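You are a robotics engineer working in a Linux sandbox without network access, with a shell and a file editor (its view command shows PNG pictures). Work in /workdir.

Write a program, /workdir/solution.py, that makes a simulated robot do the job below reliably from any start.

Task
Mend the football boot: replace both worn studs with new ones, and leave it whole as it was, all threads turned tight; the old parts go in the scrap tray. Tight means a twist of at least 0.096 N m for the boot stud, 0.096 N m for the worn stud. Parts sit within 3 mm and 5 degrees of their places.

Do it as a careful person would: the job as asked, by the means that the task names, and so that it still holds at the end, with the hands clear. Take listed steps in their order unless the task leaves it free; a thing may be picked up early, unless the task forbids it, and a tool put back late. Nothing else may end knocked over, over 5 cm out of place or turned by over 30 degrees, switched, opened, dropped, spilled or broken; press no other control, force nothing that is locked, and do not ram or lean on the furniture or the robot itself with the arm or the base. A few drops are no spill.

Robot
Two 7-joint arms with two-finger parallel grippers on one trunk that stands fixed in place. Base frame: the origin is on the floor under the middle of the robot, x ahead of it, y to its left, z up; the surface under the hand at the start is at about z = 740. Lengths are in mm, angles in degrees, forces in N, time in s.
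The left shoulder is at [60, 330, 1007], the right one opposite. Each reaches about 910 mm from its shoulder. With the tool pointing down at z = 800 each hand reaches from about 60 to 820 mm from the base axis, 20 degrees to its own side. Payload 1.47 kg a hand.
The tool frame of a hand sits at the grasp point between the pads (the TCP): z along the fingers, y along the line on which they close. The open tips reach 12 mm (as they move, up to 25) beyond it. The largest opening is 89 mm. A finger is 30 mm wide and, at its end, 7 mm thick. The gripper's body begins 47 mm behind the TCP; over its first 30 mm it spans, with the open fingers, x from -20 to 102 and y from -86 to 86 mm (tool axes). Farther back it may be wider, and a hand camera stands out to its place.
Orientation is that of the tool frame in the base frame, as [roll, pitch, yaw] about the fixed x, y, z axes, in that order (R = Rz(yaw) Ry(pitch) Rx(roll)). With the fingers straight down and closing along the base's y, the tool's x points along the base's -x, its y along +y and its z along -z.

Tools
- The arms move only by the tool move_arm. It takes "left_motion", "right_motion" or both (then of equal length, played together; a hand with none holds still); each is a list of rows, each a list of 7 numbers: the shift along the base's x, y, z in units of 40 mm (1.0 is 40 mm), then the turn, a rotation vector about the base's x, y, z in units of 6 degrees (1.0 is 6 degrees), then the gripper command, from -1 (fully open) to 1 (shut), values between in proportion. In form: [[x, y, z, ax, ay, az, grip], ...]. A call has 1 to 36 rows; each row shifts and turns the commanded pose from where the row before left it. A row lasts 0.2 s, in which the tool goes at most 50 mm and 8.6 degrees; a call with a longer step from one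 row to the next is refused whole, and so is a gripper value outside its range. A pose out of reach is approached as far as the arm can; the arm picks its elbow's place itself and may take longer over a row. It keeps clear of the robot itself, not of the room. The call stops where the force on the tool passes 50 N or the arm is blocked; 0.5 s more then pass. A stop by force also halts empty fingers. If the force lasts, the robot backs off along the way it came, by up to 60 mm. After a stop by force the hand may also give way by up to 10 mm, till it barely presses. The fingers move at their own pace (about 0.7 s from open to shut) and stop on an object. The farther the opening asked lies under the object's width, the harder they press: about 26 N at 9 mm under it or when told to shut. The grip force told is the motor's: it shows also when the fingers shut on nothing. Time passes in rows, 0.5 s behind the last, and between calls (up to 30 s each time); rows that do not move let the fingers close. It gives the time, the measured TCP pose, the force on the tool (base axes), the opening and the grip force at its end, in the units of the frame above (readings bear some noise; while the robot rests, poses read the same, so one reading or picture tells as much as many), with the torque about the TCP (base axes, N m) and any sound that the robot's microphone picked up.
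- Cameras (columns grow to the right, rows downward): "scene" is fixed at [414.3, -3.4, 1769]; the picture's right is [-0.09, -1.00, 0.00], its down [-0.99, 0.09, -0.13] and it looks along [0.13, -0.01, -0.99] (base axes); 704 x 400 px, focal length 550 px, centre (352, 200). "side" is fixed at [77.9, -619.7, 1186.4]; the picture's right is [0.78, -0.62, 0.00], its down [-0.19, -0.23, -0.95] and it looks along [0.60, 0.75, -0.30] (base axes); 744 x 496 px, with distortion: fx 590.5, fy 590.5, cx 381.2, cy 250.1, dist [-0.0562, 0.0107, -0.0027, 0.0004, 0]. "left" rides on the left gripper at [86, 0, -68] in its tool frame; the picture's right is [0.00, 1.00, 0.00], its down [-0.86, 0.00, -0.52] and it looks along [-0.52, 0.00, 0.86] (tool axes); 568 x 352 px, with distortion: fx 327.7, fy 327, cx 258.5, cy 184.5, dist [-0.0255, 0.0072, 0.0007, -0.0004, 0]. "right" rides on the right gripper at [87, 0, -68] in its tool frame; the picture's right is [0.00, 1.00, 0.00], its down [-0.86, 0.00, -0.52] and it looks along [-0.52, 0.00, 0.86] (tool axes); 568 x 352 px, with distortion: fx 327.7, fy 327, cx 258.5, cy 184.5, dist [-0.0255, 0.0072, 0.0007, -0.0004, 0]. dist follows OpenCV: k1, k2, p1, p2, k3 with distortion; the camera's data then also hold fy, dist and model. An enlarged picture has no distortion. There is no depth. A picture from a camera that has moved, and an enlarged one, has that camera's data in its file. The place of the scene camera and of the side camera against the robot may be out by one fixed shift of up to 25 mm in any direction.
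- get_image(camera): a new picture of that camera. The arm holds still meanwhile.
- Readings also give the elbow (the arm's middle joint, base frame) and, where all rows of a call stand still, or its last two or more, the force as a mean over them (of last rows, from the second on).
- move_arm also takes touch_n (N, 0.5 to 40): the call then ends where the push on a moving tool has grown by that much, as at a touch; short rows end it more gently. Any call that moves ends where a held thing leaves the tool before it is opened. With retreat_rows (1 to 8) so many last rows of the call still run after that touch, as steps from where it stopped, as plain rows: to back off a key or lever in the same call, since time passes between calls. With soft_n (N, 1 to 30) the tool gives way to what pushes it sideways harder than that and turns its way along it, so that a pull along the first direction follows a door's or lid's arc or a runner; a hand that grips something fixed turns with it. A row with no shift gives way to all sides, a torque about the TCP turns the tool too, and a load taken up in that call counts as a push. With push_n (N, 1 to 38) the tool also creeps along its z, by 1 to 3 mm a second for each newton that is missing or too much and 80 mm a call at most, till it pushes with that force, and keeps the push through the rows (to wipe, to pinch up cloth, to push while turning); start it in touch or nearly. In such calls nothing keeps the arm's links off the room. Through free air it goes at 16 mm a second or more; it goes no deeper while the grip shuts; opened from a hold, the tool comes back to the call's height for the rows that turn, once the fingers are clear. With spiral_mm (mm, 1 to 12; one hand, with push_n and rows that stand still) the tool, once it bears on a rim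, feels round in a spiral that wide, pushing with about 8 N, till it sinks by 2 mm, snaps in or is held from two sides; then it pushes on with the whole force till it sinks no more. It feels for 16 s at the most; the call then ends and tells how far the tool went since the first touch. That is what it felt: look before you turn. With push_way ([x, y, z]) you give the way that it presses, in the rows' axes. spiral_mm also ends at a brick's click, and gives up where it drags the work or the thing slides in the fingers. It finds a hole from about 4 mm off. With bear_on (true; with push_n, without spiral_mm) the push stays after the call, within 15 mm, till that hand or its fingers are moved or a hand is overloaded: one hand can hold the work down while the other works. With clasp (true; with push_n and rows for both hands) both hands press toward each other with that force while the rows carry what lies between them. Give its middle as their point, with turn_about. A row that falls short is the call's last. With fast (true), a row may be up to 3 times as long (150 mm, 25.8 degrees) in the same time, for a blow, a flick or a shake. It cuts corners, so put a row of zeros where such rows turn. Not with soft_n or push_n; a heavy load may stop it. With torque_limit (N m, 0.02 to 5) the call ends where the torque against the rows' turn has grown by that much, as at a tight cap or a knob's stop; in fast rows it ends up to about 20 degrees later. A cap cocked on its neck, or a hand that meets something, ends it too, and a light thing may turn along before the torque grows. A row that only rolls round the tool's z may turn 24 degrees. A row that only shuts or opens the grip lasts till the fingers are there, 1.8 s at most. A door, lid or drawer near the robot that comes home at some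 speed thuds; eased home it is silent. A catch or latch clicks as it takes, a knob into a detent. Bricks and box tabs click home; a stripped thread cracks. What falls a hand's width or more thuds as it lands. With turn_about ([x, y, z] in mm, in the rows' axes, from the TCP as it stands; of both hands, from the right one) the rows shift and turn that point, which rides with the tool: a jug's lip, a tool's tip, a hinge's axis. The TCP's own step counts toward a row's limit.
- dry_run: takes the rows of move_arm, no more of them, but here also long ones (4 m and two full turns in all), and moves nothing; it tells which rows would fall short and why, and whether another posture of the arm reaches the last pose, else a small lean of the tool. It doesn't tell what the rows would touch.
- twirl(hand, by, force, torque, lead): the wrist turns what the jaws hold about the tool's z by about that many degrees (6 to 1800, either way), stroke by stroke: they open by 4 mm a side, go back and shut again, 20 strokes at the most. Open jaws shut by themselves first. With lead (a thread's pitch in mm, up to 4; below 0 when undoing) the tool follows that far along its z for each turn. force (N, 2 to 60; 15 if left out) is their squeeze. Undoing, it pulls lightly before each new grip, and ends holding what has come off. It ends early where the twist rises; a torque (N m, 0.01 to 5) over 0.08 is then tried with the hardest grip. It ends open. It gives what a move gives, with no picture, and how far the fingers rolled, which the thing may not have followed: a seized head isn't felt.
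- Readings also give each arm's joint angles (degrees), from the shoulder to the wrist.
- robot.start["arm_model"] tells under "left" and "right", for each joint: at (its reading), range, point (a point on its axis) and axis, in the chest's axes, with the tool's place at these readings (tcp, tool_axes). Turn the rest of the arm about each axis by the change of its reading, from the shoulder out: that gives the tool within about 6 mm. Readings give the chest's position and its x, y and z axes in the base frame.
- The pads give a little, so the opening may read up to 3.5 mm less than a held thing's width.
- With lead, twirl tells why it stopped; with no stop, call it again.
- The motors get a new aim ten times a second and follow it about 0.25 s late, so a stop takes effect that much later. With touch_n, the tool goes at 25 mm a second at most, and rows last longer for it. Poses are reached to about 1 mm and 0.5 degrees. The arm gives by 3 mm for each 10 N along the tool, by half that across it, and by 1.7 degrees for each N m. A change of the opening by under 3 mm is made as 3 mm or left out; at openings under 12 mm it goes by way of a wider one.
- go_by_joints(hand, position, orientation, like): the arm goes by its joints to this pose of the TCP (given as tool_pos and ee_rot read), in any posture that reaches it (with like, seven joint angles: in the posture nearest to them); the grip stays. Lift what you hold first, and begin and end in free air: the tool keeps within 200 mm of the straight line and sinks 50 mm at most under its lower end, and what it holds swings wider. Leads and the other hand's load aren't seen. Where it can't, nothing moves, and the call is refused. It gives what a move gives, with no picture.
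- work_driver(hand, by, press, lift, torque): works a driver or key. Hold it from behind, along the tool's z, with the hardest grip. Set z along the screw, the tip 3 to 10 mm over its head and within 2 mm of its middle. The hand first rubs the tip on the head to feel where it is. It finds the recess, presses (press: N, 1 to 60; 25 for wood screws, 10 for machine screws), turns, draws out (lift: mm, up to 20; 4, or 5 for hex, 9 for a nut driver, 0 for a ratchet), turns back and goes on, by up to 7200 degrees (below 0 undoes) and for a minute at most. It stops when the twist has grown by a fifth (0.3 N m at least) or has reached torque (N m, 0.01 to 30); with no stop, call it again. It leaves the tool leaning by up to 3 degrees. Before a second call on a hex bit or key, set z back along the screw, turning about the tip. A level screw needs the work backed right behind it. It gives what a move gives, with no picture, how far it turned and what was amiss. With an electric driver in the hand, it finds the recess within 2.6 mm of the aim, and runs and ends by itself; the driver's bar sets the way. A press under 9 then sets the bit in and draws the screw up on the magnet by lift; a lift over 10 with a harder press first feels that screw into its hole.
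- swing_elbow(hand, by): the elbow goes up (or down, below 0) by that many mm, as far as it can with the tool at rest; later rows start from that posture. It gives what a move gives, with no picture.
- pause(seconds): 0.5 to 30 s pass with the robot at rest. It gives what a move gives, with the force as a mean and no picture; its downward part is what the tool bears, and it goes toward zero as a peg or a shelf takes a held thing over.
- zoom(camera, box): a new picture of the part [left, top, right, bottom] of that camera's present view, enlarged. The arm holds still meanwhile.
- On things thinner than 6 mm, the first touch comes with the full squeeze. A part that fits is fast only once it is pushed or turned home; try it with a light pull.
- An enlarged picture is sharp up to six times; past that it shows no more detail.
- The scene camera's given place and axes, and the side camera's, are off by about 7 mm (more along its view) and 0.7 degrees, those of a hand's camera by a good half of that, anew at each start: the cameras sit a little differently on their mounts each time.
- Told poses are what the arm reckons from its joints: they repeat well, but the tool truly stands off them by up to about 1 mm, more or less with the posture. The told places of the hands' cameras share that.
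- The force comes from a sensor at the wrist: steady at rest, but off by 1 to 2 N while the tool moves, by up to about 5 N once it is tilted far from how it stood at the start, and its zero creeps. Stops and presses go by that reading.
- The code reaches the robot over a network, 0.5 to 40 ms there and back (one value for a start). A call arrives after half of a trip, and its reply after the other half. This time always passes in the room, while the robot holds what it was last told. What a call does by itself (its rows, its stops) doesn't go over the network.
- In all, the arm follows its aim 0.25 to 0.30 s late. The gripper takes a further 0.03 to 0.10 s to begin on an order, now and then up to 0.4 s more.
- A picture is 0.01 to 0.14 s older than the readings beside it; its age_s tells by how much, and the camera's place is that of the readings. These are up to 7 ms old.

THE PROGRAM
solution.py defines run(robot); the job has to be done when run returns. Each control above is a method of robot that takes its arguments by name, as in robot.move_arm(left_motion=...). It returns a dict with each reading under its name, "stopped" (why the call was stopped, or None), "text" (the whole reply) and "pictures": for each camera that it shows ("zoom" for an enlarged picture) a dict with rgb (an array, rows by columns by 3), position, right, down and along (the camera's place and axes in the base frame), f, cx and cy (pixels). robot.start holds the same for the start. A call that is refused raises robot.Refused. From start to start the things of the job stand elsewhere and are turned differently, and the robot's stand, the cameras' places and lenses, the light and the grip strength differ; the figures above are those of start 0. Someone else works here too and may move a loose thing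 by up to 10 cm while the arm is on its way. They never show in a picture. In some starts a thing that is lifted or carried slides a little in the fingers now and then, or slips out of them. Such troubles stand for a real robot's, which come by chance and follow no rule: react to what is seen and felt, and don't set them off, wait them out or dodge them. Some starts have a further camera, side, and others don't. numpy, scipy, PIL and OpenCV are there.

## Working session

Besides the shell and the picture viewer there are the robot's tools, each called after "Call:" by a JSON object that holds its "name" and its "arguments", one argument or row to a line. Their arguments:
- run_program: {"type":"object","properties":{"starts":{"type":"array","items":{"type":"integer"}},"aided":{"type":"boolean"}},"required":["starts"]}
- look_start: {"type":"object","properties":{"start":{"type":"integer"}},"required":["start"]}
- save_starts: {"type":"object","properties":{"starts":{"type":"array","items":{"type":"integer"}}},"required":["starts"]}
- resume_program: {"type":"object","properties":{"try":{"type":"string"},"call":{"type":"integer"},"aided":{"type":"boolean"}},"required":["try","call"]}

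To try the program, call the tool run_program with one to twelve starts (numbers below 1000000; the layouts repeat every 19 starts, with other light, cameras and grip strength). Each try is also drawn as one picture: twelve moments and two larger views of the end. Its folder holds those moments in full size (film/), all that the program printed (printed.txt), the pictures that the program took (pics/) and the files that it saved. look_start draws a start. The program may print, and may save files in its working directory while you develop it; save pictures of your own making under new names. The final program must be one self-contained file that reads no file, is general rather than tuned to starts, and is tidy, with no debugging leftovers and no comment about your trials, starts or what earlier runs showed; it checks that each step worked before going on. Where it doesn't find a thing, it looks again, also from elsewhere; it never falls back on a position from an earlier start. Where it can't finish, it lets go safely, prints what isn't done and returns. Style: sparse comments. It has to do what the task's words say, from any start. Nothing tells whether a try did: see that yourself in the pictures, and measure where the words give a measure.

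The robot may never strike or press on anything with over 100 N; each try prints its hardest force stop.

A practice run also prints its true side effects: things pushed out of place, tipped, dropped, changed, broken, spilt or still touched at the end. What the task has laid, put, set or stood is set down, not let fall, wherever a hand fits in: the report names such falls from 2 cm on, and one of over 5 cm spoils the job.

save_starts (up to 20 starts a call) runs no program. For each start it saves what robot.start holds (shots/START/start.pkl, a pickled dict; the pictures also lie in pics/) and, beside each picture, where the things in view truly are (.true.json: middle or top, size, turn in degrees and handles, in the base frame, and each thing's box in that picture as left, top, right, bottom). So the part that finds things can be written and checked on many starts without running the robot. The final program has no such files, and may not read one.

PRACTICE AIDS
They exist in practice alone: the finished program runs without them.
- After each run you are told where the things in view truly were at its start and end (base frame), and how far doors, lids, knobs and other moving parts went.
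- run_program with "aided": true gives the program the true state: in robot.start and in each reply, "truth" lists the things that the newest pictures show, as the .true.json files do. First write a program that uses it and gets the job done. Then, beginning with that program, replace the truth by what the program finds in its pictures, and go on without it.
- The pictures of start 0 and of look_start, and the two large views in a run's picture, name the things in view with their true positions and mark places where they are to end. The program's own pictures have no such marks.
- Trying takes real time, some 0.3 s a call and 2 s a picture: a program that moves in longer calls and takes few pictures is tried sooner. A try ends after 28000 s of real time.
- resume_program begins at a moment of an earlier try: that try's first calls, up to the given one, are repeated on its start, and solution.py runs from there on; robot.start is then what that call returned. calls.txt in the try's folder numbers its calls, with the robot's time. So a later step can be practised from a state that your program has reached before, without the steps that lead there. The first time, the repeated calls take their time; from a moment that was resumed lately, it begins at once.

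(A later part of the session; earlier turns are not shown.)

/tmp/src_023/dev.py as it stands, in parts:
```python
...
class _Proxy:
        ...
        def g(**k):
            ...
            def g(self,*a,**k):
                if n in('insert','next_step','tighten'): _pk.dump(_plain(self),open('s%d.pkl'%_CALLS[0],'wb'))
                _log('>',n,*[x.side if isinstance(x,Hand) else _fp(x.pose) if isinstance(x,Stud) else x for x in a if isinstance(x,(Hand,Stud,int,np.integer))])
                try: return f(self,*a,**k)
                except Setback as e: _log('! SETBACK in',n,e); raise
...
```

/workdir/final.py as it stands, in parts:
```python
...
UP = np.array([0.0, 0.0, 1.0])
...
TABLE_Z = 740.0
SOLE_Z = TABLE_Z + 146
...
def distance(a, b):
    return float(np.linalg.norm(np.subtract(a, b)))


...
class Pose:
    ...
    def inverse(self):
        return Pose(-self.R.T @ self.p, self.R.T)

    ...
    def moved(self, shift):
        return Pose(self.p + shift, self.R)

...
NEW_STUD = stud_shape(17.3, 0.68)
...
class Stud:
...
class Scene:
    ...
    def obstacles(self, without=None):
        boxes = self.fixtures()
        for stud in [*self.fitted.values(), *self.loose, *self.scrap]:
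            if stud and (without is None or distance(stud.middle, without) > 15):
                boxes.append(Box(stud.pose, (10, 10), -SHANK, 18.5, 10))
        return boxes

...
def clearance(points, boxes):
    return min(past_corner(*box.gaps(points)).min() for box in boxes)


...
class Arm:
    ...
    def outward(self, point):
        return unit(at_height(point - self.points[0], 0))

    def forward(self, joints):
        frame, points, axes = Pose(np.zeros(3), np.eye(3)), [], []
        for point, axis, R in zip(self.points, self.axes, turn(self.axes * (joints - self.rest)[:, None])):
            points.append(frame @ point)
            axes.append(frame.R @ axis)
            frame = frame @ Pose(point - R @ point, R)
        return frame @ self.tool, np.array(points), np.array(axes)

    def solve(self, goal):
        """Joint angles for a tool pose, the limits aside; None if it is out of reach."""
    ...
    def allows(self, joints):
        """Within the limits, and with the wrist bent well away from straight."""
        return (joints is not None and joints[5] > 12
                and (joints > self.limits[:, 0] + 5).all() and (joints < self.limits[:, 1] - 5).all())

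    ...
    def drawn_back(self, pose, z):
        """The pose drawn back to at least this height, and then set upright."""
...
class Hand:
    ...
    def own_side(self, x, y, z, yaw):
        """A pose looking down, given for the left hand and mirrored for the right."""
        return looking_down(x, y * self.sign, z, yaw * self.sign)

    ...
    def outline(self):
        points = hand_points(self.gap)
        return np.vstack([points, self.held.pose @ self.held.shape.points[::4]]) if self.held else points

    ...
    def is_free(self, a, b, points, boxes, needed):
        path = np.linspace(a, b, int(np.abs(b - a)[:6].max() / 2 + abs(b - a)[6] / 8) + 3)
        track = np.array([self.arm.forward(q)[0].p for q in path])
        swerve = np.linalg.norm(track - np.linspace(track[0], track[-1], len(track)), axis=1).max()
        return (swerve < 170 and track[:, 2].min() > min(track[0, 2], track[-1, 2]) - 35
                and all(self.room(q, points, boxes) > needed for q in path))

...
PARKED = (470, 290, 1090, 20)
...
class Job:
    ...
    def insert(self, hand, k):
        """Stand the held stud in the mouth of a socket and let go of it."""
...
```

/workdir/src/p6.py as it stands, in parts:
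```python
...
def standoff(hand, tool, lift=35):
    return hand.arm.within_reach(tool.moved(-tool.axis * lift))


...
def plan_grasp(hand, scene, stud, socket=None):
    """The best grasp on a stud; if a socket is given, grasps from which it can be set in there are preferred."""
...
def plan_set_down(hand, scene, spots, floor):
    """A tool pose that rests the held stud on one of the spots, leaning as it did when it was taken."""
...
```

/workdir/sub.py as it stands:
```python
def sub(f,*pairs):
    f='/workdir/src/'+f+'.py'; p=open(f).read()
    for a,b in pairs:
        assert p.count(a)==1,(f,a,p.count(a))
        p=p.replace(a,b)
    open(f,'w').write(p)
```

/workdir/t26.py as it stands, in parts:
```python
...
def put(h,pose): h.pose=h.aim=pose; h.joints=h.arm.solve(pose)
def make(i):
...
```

```bash
cd /workdir && cat t26.py t27.py && cat src/p4.py && cat build.sh res.sh sub.py && nproc
```

```text
from t24 import *
import multiprocessing as mp
def put(h,pose): h.pose=h.aim=pose; h.joints=h.arm.solve(pose)
def make(i):
    rng=np.random.default_rng(i); bx=rng.choice([608,658]); by=rng.choice([-99,-49,1,51]); sc=scene(bx,by); sc.card=P(bx+rng.uniform(110,160),by+rng.uniform(-110,120),rng.uniform(-8,8))
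    sc.block=P(bx+rng.uniform(-10,18),by-rng.uniform(228,260),rng.uniform(-14,14)); sc.tray=P(bx+rng.uniform(-25,65),by+rng.uniform(208,295),rng.uniform(-30,26))
    while 1:
        x,y=bx+rng.uniform(-110,60),by+rng.uniform(-320,330)
        fl=sc.floor_under(np.array([x,y,800.]))
        if fl not in(740,744): continue
        tilt=rng.choice([0,38,90,90,106,106,106]); st=stud(x,y,tilt,rng.uniform(0,360),fl)
        pts=st.pose@NEW_STUD.points
        if 0<clearance(pts,[b for b in sc.fixtures() if b.high>fl])<25: return sc,st,(round(x-bx),round(y-by),int(fl),int(tilt),int(bx),int(by))
def case(i):
    sc,st,tag=make(i); t=time.time(); out=[]
    for h in sorted(H,key=lambda h:distance(h.arm.points[0],st.middle)):
        h.held=None; put(h,h.own_side(*PARKED)); h.gap=30
        g=plan_grasp(h,sc,st)
        if not g: out.append('-'); continue
        try:
            h.gap=g.gap; h.route(standoff(h,g.tool),sc.obstacles()); s='ok'
        except Setback: out.append('route%.0f'%angle_between(g.tool.axis,-UP)); continue
        h.held=Stud(NEW_STUD,g.tool.inverse@st.pose); h.taken_at=g.tool; h.gap=20
        put(h,standoff(h,g.tool.moved(UP*10),25))
        spots=[np.array([x,y*h.sign,TABLE_Z]) for x in (450,410,490) for y in (60,0,120,-60,180)]
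        tool=plan_set_down(h,sc,[s for s in spots if clearance(s+UP*10,sc.obstacles()[1:])>60],TABLE_Z)
        if tool is None: s='noput'
        else:
            try: h.route(standoff(h,tool,30),sc.obstacles())
            except Setback: s='putroute'
        out.append(s+'%.0f'%angle_between(g.tool.axis,-UP))
        if s=='ok': break
    return i,tag,out,round(time.time()-t,1)
if __name__=='__main__':
    with mp.Pool(2) as p: res=p.map(case,eval(sys.argv[1]),1)
    bad=[r for r in res if not r[2][-1].startswith('ok')]
    print(len(res),len(bad),collections.Counter(o for r in res for o in r[2])); print(*sorted((r for r in res if r in bad or any(o[0] in 'rnp' for o in r[2])),key=lambda r:r[1][1]),sep='\n')
from t26 import *
def why(h,goal,boxes):
    points=h.outline()
    for z in (TABLE_Z+90,SOLE_Z+110,SOLE_Z+170):
        out,back_in=(h.arm.drawn_back(p,z) for p in (h.pose,goal))
        if not all(out+back_in): print(z,'reach',out,back_in); continue
        stops=[h.arm.solve(p) for p in (out[1],back_in[1])]
        path=np.linspace(*stops,12); track=np.array([h.arm.forward(q)[0].p for q in path])
        print(z,[fp(p) for p in out],'clear',[round(clearance(p@points,boxes),1) for p in out+back_in],[q.round().astype(int).tolist() for q in stops],'room',[round(h.room(q,points,boxes)) for q in path],'sag %.0f'%(track[:,2].min()-min(track[0,2],track[-1,2])))
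for i in eval(sys.argv[1]):
    sc,st,tag=make(i); h=sorted(H,key=lambda h:distance(h.arm.points[0],st.middle))[0]
    h.held=None; put(h,h.own_side(*PARKED)); h.gap=30; g=plan_grasp(h,sc,st); print('==',i,tag,h.side,fp(g.tool))
    h.held=Stud(NEW_STUD,g.tool.inverse@st.pose); h.taken_at=g.tool; h.gap=20
    put(h,standoff(h,g.tool.moved(UP*10),25))
    spots=[np.array([x,y*h.sign,TABLE_Z]) for x in (450,410,490) for y in (60,0,120,-60,180)]
    tool=plan_set_down(h,sc,[s for s in spots if clearance(s+UP*10,sc.obstacles()[1:])>60],TABLE_Z); print(fp(tool), 'now clear %.1f'%clearance(h.pose@h.outline(),sc.obstacles()))
    why(h,standoff(h,tool,30),sc.obstacles())
# ---------------------------------------------------------------- what stands where

@dataclass(eq=False)
class Stud:
    shape: Shape
    pose: Pose
    views: list = field(default_factory=list)

    @property
    def middle(self):
        return self.pose @ (UP * HEX_HEIGHT / 2)

    def fit_in(self, view, radius):
        """The best fit near this place in another view, for the same stance."""
        centre = self.pose @ self.shape.points.mean(0)
        return search(view, self.shape, centre, [(self.pose.R, self.pose.p[2])], radius)[0]


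@dataclass
class Box:
    frame: Pose
    half: tuple
    low: float
    high: float
    rounding: float = 0.0

    def gaps(self, points):
        """Signed distances sideways and upright."""
        x, y, z = self.frame.R.T @ (points - self.frame.p).T
        long, wide = np.subtract(self.half, self.rounding)
        return past_corner(abs(x) - long, abs(y) - wide) - self.rounding, np.maximum(self.low - z, z - self.high)


def past_corner(a, b):
    """The signed distance from a right-angled corner, given those from its two sides."""
    return np.sqrt(np.maximum(a, 0) ** 2 + np.maximum(b, 0) ** 2) + np.minimum(np.maximum(a, b), 0)


def part(frame, x, y, *size):
    return Box(frame @ Pose(np.array([x, y, 0.0]), np.eye(3)), *size)


@dataclass
class Scene:
    boot: Pose = None
    tray: Pose = None
    block: Pose = None
    card: Pose = None
    fitted: dict = field(default_factory=dict)
    loose: list = field(default_factory=list)
    scrap: list = field(default_factory=list)
    failed_grasps: list = field(default_factory=list)

    def socket(self, k):
        return self.boot @ [*SOCKETS[k], SEAT_Z]

    def floors(self):
        """The things with a level top that a stud can rest on."""
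        boxes = [Box(Pose(np.zeros(3), np.eye(3)), (2000, 2000), 0, TABLE_Z)]
        if self.boot:
            boxes += [part(self.boot, 0, 6.5, (60, 129), TABLE_Z, PLATE_Z, 18),
                      part(self.boot, 1, -56, (50, 85), SOLE_Z - 40, SOLE_Z, 44),
                      part(self.boot, -1, 10, (42, 70), SOLE_Z - 92, SOLE_Z, 25),
                      part(self.boot, 0, 80, (38, 57), PLATE_Z, SOLE_Z, 30)]
        if self.block:
            boxes.append(Box(self.block, BLOCK_HALF, TABLE_Z, BLOCK_Z))
        if self.tray:
            boxes.append(Box(self.tray, TRAY_HALF, TABLE_Z, TRAY_FLOOR_Z))
        return boxes

    def fixtures(self):
        boxes = self.floors()
        if self.boot:
            boxes += [part(self.boot, x, y, (10.5, 10.5), SOLE_Z, SEAT_Z, 10.5) for x, y in SOCKETS]
        if self.tray:
            long, wide = TRAY_HALF
            for side in (-1, 1):
                boxes += [part(self.tray, side * (long - 3), 0, (5, wide), TABLE_Z, TRAY_RIM_Z),
                          part(self.tray, 0, side * (wide - 3), (long, 5), TABLE_Z, TRAY_RIM_Z)]
        if self.card:
            leaning = self.card @ Pose(np.zeros(3), turn([0, CARD_LEAN, 0]))
            boxes.append(part(leaning, 96, 0, (100, CARD_HALF_WIDTH + 10), 0, 320))
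        return boxes

    def obstacles(self, without=None):
        boxes = self.fixtures()
        for stud in [*self.fitted.values(), *self.loose, *self.scrap]:
            if stud and (without is None or distance(stud.middle, without) > 15):
                boxes.append(Box(stud.pose, (10, 10), -SHANK, 18.5, 10))
        return boxes

    def floor_under(self, point):
        return max(box.high for box in self.fixtures()
                   if box.frame.axis[2] > 0.99 and box.high < max(point[2], TABLE_Z + 1) and box.gaps(point)[0] < 0)

    def in_tray(self, point):
        return bool((np.abs(self.tray.inverse @ point)[:2] < TRAY_HALF - 4).all())

    def in_work_area(self, point):
        return distance(point[:2], self.boot.p[:2]) < 480

    def failures_near(self, tool):
        return sum(distance(tool.p, other.p) < 15 and tool.angle_to(other) < 14 for other in self.failed_grasps)

    def resting_places(self, view, pixel):
        """Where a stud that shows at this pixel may be: (point, floor) for each surface in plain sight there."""
        places, fixtures = {}, self.fixtures()
        for floor in self.floors():
            point = view.on_plane(pixel, floor.high + 9)
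            if (floor.gaps(point)[0] < -3 and clearance(point, self.obstacles()) > 3
                    and clearance(sight_line(point, view.camera.p), fixtures) > -2):
                places[floor.high] = point
        return [(point, z) for z, point in places.items()]


def clearance(points, boxes):
    return min(past_corner(*box.gaps(points)).min() for box in boxes)


def sight_line(point, eye):
    return point + unit(eye - point) * np.arange(12, 260, 3)[:, None]


def surface_points(x, y, z, step):
    """Points on the faces of a box, given by its ranges."""
    axes = [np.linspace(a, b, int(np.ceil(abs(b - a) / step)) + 1) for a, b in (x, y, z)]
    grid = np.stack(np.meshgrid(*axes, indexing="ij"), -1)
    shell = np.ones(grid.shape[:3], bool)
    shell[1:-1, 1:-1, 1:-1] = False
    return grid[shell]


HAND_BODY = np.vstack([surface_points(*box, 16) for box in (
    ((-13, 13), (-63, 63), (-75, -36)), ((-26, 26), (-50, 50), (-80, -45)), ((-38, 38), (-50, 50), (-150, -80)),
    ((-55, -32), (-17, 17), (-120, -80)), ((35, 90), (-10, 10), (-135, -90)), ((74, 110), (-20, 20), (-104, -64)),
    ((-45, 45), (-45, 45), (-290, -150)))])
FINGER = np.vstack([surface_points((-FINGER_HALF, FINGER_HALF), (0, 7), (15, FINGER_TIP), 4),
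                    surface_points((-FINGER_HALF, FINGER_HALF), (0, 13), (-13, 12), 7),
                    surface_points((-13, 13), (4, 26), (-36, -15), 9)])


def hand_points(*gaps):
    fingers = np.vstack([FINGER + [0, gap / 2, 0] for gap in gaps])
    return np.vstack([HAND_BODY, fingers, fingers * [1, -1, 1]])


#!/bin/sh
cd /workdir; cat src/p1.py src/p2.py src/p2b.py src/p3.py src/p4.py src/p5.py src/p6.py src/p7.py > final.py
if [ "$1" = final ]; then cp final.py solution.py; else cat final.py src/dev.py $1 > solution.py; fi
python -m pyflakes final.py 2>/dev/null; python -c "import ast;ast.parse(open('solution.py').read())"; wc -l final.py
#!/bin/sh
# res.sh statefile calls extra.py : solution.py with an embedded state (_STATE, _CALL0)
cd /workdir; python - $1 $2 <<'P' > /tmp/state.py
import sys,base64,zlib
print("import base64 as _b64, zlib as _zl\n_STATE=_pk.loads(_zl.decompress(_b64.b64decode(%r))); _CALL0=%s"%(base64.b64encode(zlib.compress(open(sys.argv[1],'rb').read())),sys.argv[2]))
P
./build.sh "/tmp/state.py $3"
def sub(f,*pairs):
    f='/workdir/src/'+f+'.py'; p=open(f).read()
    for a,b in pairs:
        assert p.count(a)==1,(f,a,p.count(a))
        p=p.replace(a,b)
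    open(f,'w').write(p)
2
```

```bash
cd /workdir && time python t27.py '[99,68,138,220,100,279,193]' 2>&1 | cut -c1-330; cat t24.py | head -30
```

```text
== 99 (48, -160, 740, 106, 658, 1) right (714 -166 769 tilt 168 hd 141 x -39)
(452 -50 769 tilt 168 hd -99 x 81) now clear 9.6
830.0 ['(723 -173 830 tilt 168 hd 141 x -39)', '(723 -173 830 tilt 168 hd 141 x -39)'] clear [np.float64(33.2), np.float64(33.2), np.float64(60.7), np.float64(60.7)] [[10, 64, 0, 39, 9, 84, 48], [40, 21, 0, 113, -9, 56, -35]] room [33, 4, -15, -20, -20, -20, -19, -13, -5, 19, 57, 61] sag 0
996.0 reach (None, None) (Pose(p=array([459.39220569,  -2.08331164, 996.        ]), R=array([[ 0.15657826,  0.98710464, -0.03328174],
       [ 0.96553404, -0.16007631, -0.2052306 ],
       [-0.20791169,  0.        , -0.9781476 ]])), Pose(p=array([459.39220569,  -2.08331164, 996.        ]), R=array([[ 0.15657826,  0.98710464, -0.03328174],
       [ 0.96553404, -0.16007631, -0.2052306 ],
       [-0.20791169,  0.        , -0.9781476 ]])))
1056.0 reach (None, None) (Pose(p=array([ 461.43372191,   10.50562249, 1056.        ]), R=array([[ 0.15657826,  0.98710464, -0.03328174],
       [ 0.96553404, -0.16007631, -0.2052306 ],
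       [-0.20791169,  0.        , -0.9781476 ]])), Pose(p=array([ 461.43372191,   10.50562249, 1056.        ]), R=array([[ 0.15657826,  0.98710464, -0.03328174],
       [ 0.96553404, -0.16007631, -0.2052306 ],
       [-0.20791169,  0.        , -0.9781476 ]])))
== 68 (46, -154, 740, 106, 608, -49) right (655 -203 770 tilt 156 hd 142 x -38)
(450 -59 771 tilt 156 hd -98 x 82) now clear 19.7
830.0 ['(673 -217 830 tilt 156 hd 142 x -38)', '(697 -236 830 tilt 180 hd -62 x -38)'] clear [np.float64(32.8), np.float64(31.7), np.float64(43.8), np.float64(43.1)] [[8, 42, 0, 79, 0, 59, 46], [39, 19, 0, 117, 0, 44, -43]] room [32, 17, -9, -17, -18, -38, -28, -27, -17, -9, 17, 43] sag 0
996.0 reach (None, Pose(p=array([ 753.18567288, -280.94867055,  995.90486745]), R=array([[ 0.78830825, -0.60910749,  0.08693766],
       [-0.6118363 , -0.79096042,  0.00616171],
       [ 0.0650111 , -0.05804894, -0.9961947 ]]))) (Pose(p=array([463.58862881,  40.39988792, 996.        ]), R=array([[ 0.12252672,  0.9909648 , -0.05455241],
       [ 0.90529139, -0.13412219, -0.4030617 ],
       [-0.40673664,  0.        , -0.91354546]])), Pose(p=array([467.68005951,  70.62951518, 996.        ]), R=array([[ 1.34122190e-01,  9.90964802e-01,  2.74620319e-18],
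       [ 9.90964802e-01, -1.34122190e-01, -1.99773775e-17],
       [-1.41664661e-17, -1.71084136e-17, -1.00000000e+00]])))
1056.0 reach (None, None) (Pose(p=array([ 466.59733562,   66.31242229, 1056.265661  ]), R=array([[ 0.13237651,  0.99069616, -0.03158457],
       [ 0.91489463, -0.13438411, -0.38066878],
       [-0.38137156,  0.02149505, -0.9241719 ]])), Pose(p=array([ 471.26296229,   97.10187253, 1056.        ]), R=array([[ 1.34122190e-01,  9.90964802e-01,  2.74620319e-18],
       [ 9.90964802e-01, -1.34122190e-01, -1.99773775e-17],
       [-1.41664661e-17, -1.71084136e-17, -1.00000000e+00]])))
== 138 (-49, -148, 740, 38, 658, 1) right (612 -153 768 tilt 124 hd 123 x 123)
(449 -54 768 tilt 124 hd -77 x -77) now clear 23.4
830.0 ['(654 -218 830 tilt 124 hd 123 x 123)', '(688 -270 830 tilt 180 hd 1 x 123)'] clear [np.float64(44.6), np.float64(28.6), np.float64(61.8), np.float64(62.1)] [[5, 39, 0, 84, 0, 57, -117], [50, 25, 0, 107, 0, 48, 128]] room [29, 8, -4, -10, -19, -19, -1, -6, 4, 32, 62, 62] sag 0
996.0 reach (None, None) (None, Pose(p=array([358.72617945, 331.99451331, 995.54067959]), R=array([[ 0.22586412, -0.97099341,  0.07846781],
       [-0.96216027, -0.209754  ,  0.17392779],
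       [-0.1524238 , -0.11478265, -0.98162718]])))
1056.0 reach (None, None) (None, None)
== 220 (-57, -148, 740, 38, 658, 51) right (601 -97 770 tilt 144 hd 112 x 112)
(450 -60 771 tilt 144 hd -108 x -108) now clear 6.9
830.0 ['(614 -130 830 tilt 144 hd 112 x 112)', '(631 -171 830 tilt 180 hd -136 x 112)'] clear [np.float64(24.7), np.float64(8.7), np.float64(59.3), np.float64(60.8)] [[15, 32, 0, 96, 0, 52, -96], [40, 24, 0, 109, 0, 47, 148]] room [9, -3, -7, -7, -7, -3, 2, 8, 16, 35, 52, 61] sag 0
996.0 reach (Pose(p=array([ 659.31272816, -242.41594728,  996.        ]), R=array([[-0.30145639,  0.92798378, -0.21902089],
       [ 0.75075465,  0.37262059,  0.54545518],
       [ 0.58778525,  0.        , -0.80901699]])), Pose(p=array([ 675.73929474, -283.32508579,  996.        ]), R=array([[-3.72620590e-01,  9.27983780e-01, -3.36626448e-17],
       [ 9.27983780e-01,  3.72620590e-01, -3.21938621e-17],
       [-5.67138655e-17, -6.87738282e-17, -1.00000000e+00]]))) (None, Pose(p=array([514.54410845, 137.20864513, 996.        ]), R=array([[-3.11052543e-01, -9.50392716e-01,  4.77976099e-17],
       [-9.50392716e-01,  3.11052543e-01,  1.31873523e-17],
       [-1.67736168e-16, -6.04655748e-17, -1.00000000e+00]])))
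1056.0 reach (Pose(p=array([ 674.13875982, -282.97783773, 1056.25882719]), R=array([[-0.34174756,  0.92566727, -0.16232286],
       [ 0.74766457,  0.37244293,  0.54980356],
       [ 0.56939116,  0.06653097, -0.81937008]])), Pose(p=array([ 691.98277709, -323.77826667, 1056.        ]), R=array([[-3.72620590e-01,  9.27983780e-01, -3.36626448e-17],
       [ 9.27983780e-01,  3.72620590e-01, -3.21938621e-17],
       [-5.67138655e-17, -6.87738282e-17, -1.00000000e+00]]))) (None, Pose(p=array([ 525.74783335,  176.07827964, 1055.75670172]), R=array([[-0.30505612, -0.94766066,  0.09423397],
       [-0.94387562,  0.31402183,  0.10241636],
       [-0.12664748, -0.0577024 , -0.99026807]])))
== 100 (57, -135, 740, 90, 658, 51) right (712 -91 770 tilt 156 hd 119 x -61)
(453 -67 771 tilt 156 hd 159 x -21) now clear 16.1
830.0 ['(722 -111 830 tilt 156 hd 115 x -60)', '(736 -138 830 tilt 180 hd 37 x -61)'] clear [np.float64(28.9), np.float64(28.9), np.float64(28.1), np.float64(29.5)] [[16, 59, 0, 50, 0, 71, 76], [29, 18, 0, 119, 0, 44, 49]] room [29, 27, 13, -4, -12, -18, -18, -18, -12, 4, 24, 30] sag 0
996.0 reach (None, Pose(p=array([ 765.30107251, -204.21127656,  995.69220851]), R=array([[ 0.48663843, -0.85992246,  0.15400128],
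       [-0.87207763, -0.48859519,  0.02748359],
       [ 0.05161053, -0.14767564, -0.98768834]]))) (Pose(p=array([ 546.22721617, -103.02438768,  996.        ]), R=array([[ 0.85385353, -0.35554529, -0.38016009],
       [-0.32480678, -0.93465905,  0.1446133 ],
       [-0.40673664,  0.        , -0.91354546]])), Pose(p=array([ 574.73922262, -113.87038501,  996.        ]), R=array([[ 9.34659054e-01, -3.55545290e-01,  5.59250903e-17],
       [-3.55545290e-01, -9.34659054e-01, -3.74481525e-19],
       [ 1.47567796e-16, -1.89243225e-17, -1.00000000e+00]])))
1056.0 reach (None, None) (Pose(p=array([ 571.19543748, -112.5223254 , 1056.        ]), R=array([[ 0.85385353, -0.35554529, -0.38016009],
       [-0.32480678, -0.93465905,  0.1446133 ],
       [-0.40673664,  0.        , -0.91354546]])), Pose(p=array([ 599.70744392, -123.36832273, 1056.        ]), R=array([[ 9.34659054e-01, -3.55545290e-01,  5.59250903e-17],
       [-3.55545290e-01, -9.34659054e-01, -3.74481525e-19],
       [ 1.47567796e-16, -1.89243225e-17, -1.00000000e+00]])))
== 279 (51, -131, 740, 106, 658, -99) right (716 -241 768 tilt 124 hd 94 x 94)
(440 -68 768 tilt 124 hd 14 x 14) now clear 23.3
830.0 ['(721 -319 830 tilt 124 hd 94 x 94)', '(726 -381 830 tilt 180 hd -122 x 94)'] clear [np.float64(44.0), np.float64(40.3), np.float64(61.8), np.float64(60.1)] [[-4, 48, 0, 70, 0, 63, -98], [44, -14, 0, 157, 0, 37, 30]] room [40, 18, 2, -17, -19, -4, 28, 57, 88, 81, 72, 60] sag 0
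996.0 reach (None, None) (Pose(p=array([ 112.23350104, -149.88679382,  996.        ]), R=array([[ 0.54268449,  0.2411891 ,  0.80456284],
       [ 0.13487123, -0.97047814,  0.19995483],
       [ 0.82903757,  0.        , -0.5591929 ]])), Pose(p=array([  51.89128802, -164.88340582,  996.        ]), R=array([[ 9.70478139e-01,  2.41189101e-01,  2.68619990e-17],
       [ 2.41189101e-01, -9.70478139e-01,  4.38144672e-17],
       [-5.42624375e-17, -6.75977937e-17, -1.00000000e+00]])))
1056.0 reach (None, None) (Pose(p=array([  25.90592049, -171.34144664, 1056.        ]), R=array([[ 0.54268449,  0.2411891 ,  0.80456284],
       [ 0.13487123, -0.97047814,  0.19995483],
       [ 0.82903757,  0.        , -0.5591929 ]])), Pose(p=array([ -34.43629253, -186.33805864, 1056.        ]), R=array([[ 9.70478139e-01,  2.41189101e-01,  2.68619990e-17],
       [ 2.41189101e-01, -9.70478139e-01,  4.38144672e-17],
       [-5.42624375e-17, -6.75977937e-17, -1.00000000e+00]])))
== 193 (41, 168, 740, 106, 658, 1) left (706 172 769 tilt 168 hd -153 x 27)
(452 53 769 tilt 168 hd 107 x -73) now clear 11.4
830.0 ['(715 177 830 tilt 168 hd -153 x 27)', '(715 177 830 tilt 168 hd -153 x 27)'] clear [np.float64(29.1), np.float64(29.1), np.float64(60.7), np.float64(60.7)] [[11, 65, 0, 38, 7, 87, 36], [39, 21, 0, 112, -8, 57, -29]] room [29, 3, -22, -38, -38, -29, -14, -7, -7, 5, 50, 61] sag 0
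996.0 reach (None, None) (Pose(p=array([466.13533825,   6.7861934 , 996.        ]), R=array([[ 0.28383022, -0.95697477, -0.06032997],
       [-0.93606257, -0.29017115,  0.19896624],
       [-0.20791169,  0.        , -0.9781476 ]])), Pose(p=array([466.13533825,   6.7861934 , 996.        ]), R=array([[ 0.28383022, -0.95697477, -0.06032997],
       [-0.93606257, -0.29017115,  0.19896624],
       [-0.20791169,  0.        , -0.9781476 ]])))
1056.0 reach (None, None) (Pose(p=array([ 469.83600518,   -5.41848255, 1056.        ]), R=array([[ 0.28383022, -0.95697477, -0.06032997],
       [-0.93606257, -0.29017115,  0.19896624],
       [-0.20791169,  0.        , -0.9781476 ]])), Pose(p=array([ 469.83600518,   -5.41848255, 1056.        ]), R=array([[ 0.28383022, -0.95697477, -0.06032997],
       [-0.93606257, -0.29017115,  0.19896624],
       [-0.20791169,  0.        , -0.9781476 ]])))
from t8 import *
import collections
src=open('src/dev.py').read(); exec(src[src.index('_CLS='):src.index('def _resume')])
def state(f):
    job=_thaw(pickle.load(open(f,'rb'))); job.left,job.right=job.hands; return job
if __name__=='__main__':
  job=state('runs/025_start73/s305.pkl'); sc=job.scene
  st=Stud(NEW_STUD,Pose(np.array([600.5,-150.5,750.4]),spin(70)@turn([0,105.6,0])))
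  boxes=sc.obstacles(without=st.middle)
  for hand in job.hands:
    C=collections.Counter(); near=[]
    for g in grasp_options(hand,sc,st):
        pts=hand_points(g.gap-6,g.gap); c=clearance(g.tool@pts,boxes)
        if c<.8: C['clear']+=1; near.append((c,g)); continue
        q=hand.arm.solve(g.tool)
        why='ik' if q is None else 'allow' if not hand.arm.allows(q) else 'room' if hand.room(q,pts,boxes)<.8 else 'standoff' if not all(is_workable(hand, standoff(hand, g.tool, lift), pts, boxes, 1.5) for lift in (6, 35, 80, 130)) else 'ok'
        C[why]+=1
        if C[why]<=6: print(hand.side,why,fp(g.tool),g.gap,'c %.1f'%c,None if q is None else q.round())
    print(C)
    for c,g in sorted(near,key=lambda x:-x[0])[:8]:
        pts=g.tool@hand_points(g.gap-6,g.gap); i=np.argmin([past_corner(*b.gaps(pts)).min() for b in boxes]); j=past_corner(*boxes[i].gaps(pts)).argmin()
        print('   near',fp(g.tool),'%.1f'%c,'box',i,'pt',(g.tool.inverse@pts[j]).round())
real	0m13.071s
user	0m12.896s
sys	0m0.099s
```

```bash
cd /workdir && cp -r src src_bak_ctx6 && python - <<'E'
from sub import sub
sub('p5',("""        for z, (back, up) in itertools.product((TABLE_Z + 90, SOLE_Z + 110, SOLE_Z + 170),
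                                               ((0, 0), (0, 50), (110, 0), (110, 70))):
""","""        heights = (TABLE_Z + 90, SOLE_Z + 110, SOLE_Z + 170)
        for z, (back, up, aside) in itertools.chain(
                itertools.product(heights, ((0, 0, 0), (0, 50, 0), (110, 0, 0), (110, 70, 0))),
                itertools.product(heights, ((60, 0, 90), (90, 40, 160), (30, 110, 60)))):
"""),("""halfway.moved(UP * up - self.arm.outward(halfway.p) * back)""","""halfway.moved([0, aside * self.sign, up] - self.arm.outward(halfway.p) * back)"""))
E
./build.sh; time python t26.py '[99,68,138,220,100,279,193]'
```

```text
1543 final.py
7 3 Counter({'-': 3, 'putroute12': 2, 'ok56': 2, 'putroute24': 1, 'ok36': 1, 'ok24': 1})
(99, (48, -160, 740, 106, 658, 1), ['putroute12', '-'], 8.0)
(68, (46, -154, 740, 106, 608, -49), ['putroute24', '-'], 7.2)
(193, (41, 168, 740, 106, 658, 1), ['putroute12', '-'], 7.6)
real	0m21.257s
user	0m35.075s
sys	0m0.105s
```

```bash
cd /workdir && cat > t28.py <<'E'
from t26 import *
def tryv(h,goal,boxes,z,share,back,up,aside):
    points=h.outline()
    out,back_in=(h.arm.drawn_back(p,z) for p in (h.pose,goal))
    if not all(out+back_in): return 'reach'
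    stops=[(pose,h.arm.solve(pose)) for pose in (out[1],back_in[1])]
    needed=min(15,min(clearance(p@points,boxes) for p in out+back_in)-1)
    hw=h.arm.forward(stops[0][1]*(1-share)+stops[1][1]*share)[0]
    hw=hw.moved([0,aside*h.sign,up]-h.arm.outward(hw.p)*back)
    stops.insert(1,(hw,h.arm.solve(hw)))
    if not all(h.arm.allows(j) for _,j in stops[1:]): return 'allow'
    return ''.join('+' if h.is_free(a,b,points,boxes,needed) else '-' for (_,a),(_,b) in zip(stops,stops[1:]))
for i in eval(sys.argv[1]):
    sc,st,tag=make(i); h=sorted(H,key=lambda h:distance(h.arm.points[0],st.middle))[0]
    h.held=None; put(h,h.own_side(*PARKED)); h.gap=30; g=plan_grasp(h,sc,st); print('==',i,tag,h.side,fp(g.tool))
    h.held=Stud(NEW_STUD,g.tool.inverse@st.pose); h.taken_at=g.tool; h.gap=20
    put(h,standoff(h,g.tool.moved(UP*10),25))
    spots=[np.array([x,y*h.sign,TABLE_Z]) for x in (450,410,490) for y in (60,0,120,-60,180)]
    tool=plan_set_down(h,sc,[s for s in spots if clearance(s+UP*10,sc.obstacles()[1:])>60],TABLE_Z)
    for z in (830,930):
      print(z,{v:tryv(h,standoff(h,tool,30),sc.obstacles(),z,*v) for v in [(.5,0,0,0),(.5,60,0,90),(.5,0,0,160),(.5,0,0,220),(.5,0,110,0),(.5,0,60,120),(.3,0,0,90),(.3,0,0,160),(.3,0,60,100),(.3,30,100,30)]})
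E
python t28.py '[99,68,138,220,100,279,193]'
```

```text
== 99 (48, -160, 740, 106, 658, 1) right (714 -166 769 tilt 168 hd 141 x -39)
830 {(0.5, 0, 0, 0): '--', (0.5, 60, 0, 90): '--', (0.5, 0, 0, 160): '--', (0.5, 0, 0, 220): '+-', (0.5, 0, 110, 0): '--', (0.5, 0, 60, 120): '--', (0.3, 0, 0, 90): '--', (0.3, 0, 0, 160): '+-', (0.3, 0, 60, 100): '+-', (0.3, 30, 100, 30): '--'}
930 {(0.5, 0, 0, 0): '--', (0.5, 60, 0, 90): '++', (0.5, 0, 0, 160): '++', (0.5, 0, 0, 220): '++', (0.5, 0, 110, 0): '++', (0.5, 0, 60, 120): '++', (0.3, 0, 0, 90): '+-', (0.3, 0, 0, 160): '++', (0.3, 0, 60, 100): '++', (0.3, 30, 100, 30): '++'}
== 68 (46, -154, 740, 106, 608, -49) right (655 -203 770 tilt 156 hd 142 x -38)
830 {(0.5, 0, 0, 0): '--', (0.5, 60, 0, 90): '--', (0.5, 0, 0, 160): '--', (0.5, 0, 0, 220): '+-', (0.5, 0, 110, 0): '--', (0.5, 0, 60, 120): '--', (0.3, 0, 0, 90): '--', (0.3, 0, 0, 160): '+-', (0.3, 0, 60, 100): '+-', (0.3, 30, 100, 30): '--'}
930 {(0.5, 0, 0, 0): '--', (0.5, 60, 0, 90): '+-', (0.5, 0, 0, 160): '+-', (0.5, 0, 0, 220): '+-', (0.5, 0, 110, 0): '++', (0.5, 0, 60, 120): '++', (0.3, 0, 0, 90): '+-', (0.3, 0, 0, 160): '+-', (0.3, 0, 60, 100): '++', (0.3, 30, 100, 30): '++'}
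== 138 (-49, -148, 740, 38, 658, 1) right (612 -153 768 tilt 124 hd 123 x 123)
830 {(0.5, 0, 0, 0): '--', (0.5, 60, 0, 90): '--', (0.5, 0, 0, 160): '--', (0.5, 0, 0, 220): '+-', (0.5, 0, 110, 0): '-+', (0.5, 0, 60, 120): '++', (0.3, 0, 0, 90): '--', (0.3, 0, 0, 160): '+-', (0.3, 0, 60, 100): '+-', (0.3, 30, 100, 30): '+-'}
930 {(0.5, 0, 0, 0): 'reach', (0.5, 60, 0, 90): 'reach', (0.5, 0, 0, 160): 'reach', (0.5, 0, 0, 220): 'reach', (0.5, 0, 110, 0): 'reach', (0.5, 0, 60, 120): 'reach', (0.3, 0, 0, 90): 'reach', (0.3, 0, 0, 160): 'reach', (0.3, 0, 60, 100): 'reach', (0.3, 30, 100, 30): 'reach'}
== 220 (-57, -148, 740, 38, 658, 51) right (601 -97 770 tilt 144 hd 112 x 112)
830 {(0.5, 0, 0, 0): '--', (0.5, 60, 0, 90): '++', (0.5, 0, 0, 160): '++', (0.5, 0, 0, 220): '++', (0.5, 0, 110, 0): '-+', (0.5, 0, 60, 120): '++', (0.3, 0, 0, 90): '++', (0.3, 0, 0, 160): '++', (0.3, 0, 60, 100): '++', (0.3, 30, 100, 30): '++'}
930 {(0.5, 0, 0, 0): '--', (0.5, 60, 0, 90): '++', (0.5, 0, 0, 160): '++', (0.5, 0, 0, 220): '++', (0.5, 0, 110, 0): '++', (0.5, 0, 60, 120): '++', (0.3, 0, 0, 90): '+-', (0.3, 0, 0, 160): '++', (0.3, 0, 60, 100): '++', (0.3, 30, 100, 30): '++'}
== 100 (57, -135, 740, 90, 658, 51) right (712 -91 770 tilt 156 hd 119 x -61)
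830 {(0.5, 0, 0, 0): '--', (0.5, 60, 0, 90): '++', (0.5, 0, 0, 160): '++', (0.5, 0, 0, 220): '++', (0.5, 0, 110, 0): '--', (0.5, 0, 60, 120): '+-', (0.3, 0, 0, 90): '+-', (0.3, 0, 0, 160): '+-', (0.3, 0, 60, 100): '+-', (0.3, 30, 100, 30): '+-'}
930 {(0.5, 0, 0, 0): '++', (0.5, 60, 0, 90): '++', (0.5, 0, 0, 160): '++', (0.5, 0, 0, 220): '++', (0.5, 0, 110, 0): '++', (0.5, 0, 60, 120): '++', (0.3, 0, 0, 90): '++', (0.3, 0, 0, 160): '++', (0.3, 0, 60, 100): '++', (0.3, 30, 100, 30): '++'}
== 279 (51, -131, 740, 106, 658, -99) right (716 -241 768 tilt 124 hd 94 x 94)
830 {(0.5, 0, 0, 0): '--', (0.5, 60, 0, 90): '++', (0.5, 0, 0, 160): '++', (0.5, 0, 0, 220): '++', (0.5, 0, 110, 0): '-+', (0.5, 0, 60, 120): '++', (0.3, 0, 0, 90): '+-', (0.3, 0, 0, 160): '++', (0.3, 0, 60, 100): '++', (0.3, 30, 100, 30): '++'}
930 {(0.5, 0, 0, 0): 'reach', (0.5, 60, 0, 90): 'reach', (0.5, 0, 0, 160): 'reach', (0.5, 0, 0, 220): 'reach', (0.5, 0, 110, 0): 'reach', (0.5, 0, 60, 120): 'reach', (0.3, 0, 0, 90): 'reach', (0.3, 0, 0, 160): 'reach', (0.3, 0, 60, 100): 'reach', (0.3, 30, 100, 30): 'reach'}
== 193 (41, 168, 740, 106, 658, 1) left (706 172 769 tilt 168 hd -153 x 27)
830 {(0.5, 0, 0, 0): '--', (0.5, 60, 0, 90): '--', (0.5, 0, 0, 160): '--', (0.5, 0, 0, 220): '+-', (0.5, 0, 110, 0): '--', (0.5, 0, 60, 120): '--', (0.3, 0, 0, 90): '--', (0.3, 0, 0, 160): '+-', (0.3, 0, 60, 100): '+-', (0.3, 30, 100, 30): '--'}
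930 {(0.5, 0, 0, 0): '-+', (0.5, 60, 0, 90): '++', (0.5, 0, 0, 160): '++', (0.5, 0, 0, 220): '++', (0.5, 0, 110, 0): '++', (0.5, 0, 60, 120): '++', (0.3, 0, 0, 90): '++', (0.3, 0, 0, 160): '++', (0.3, 0, 60, 100): '++', (0.3, 30, 100, 30): '++'}
```

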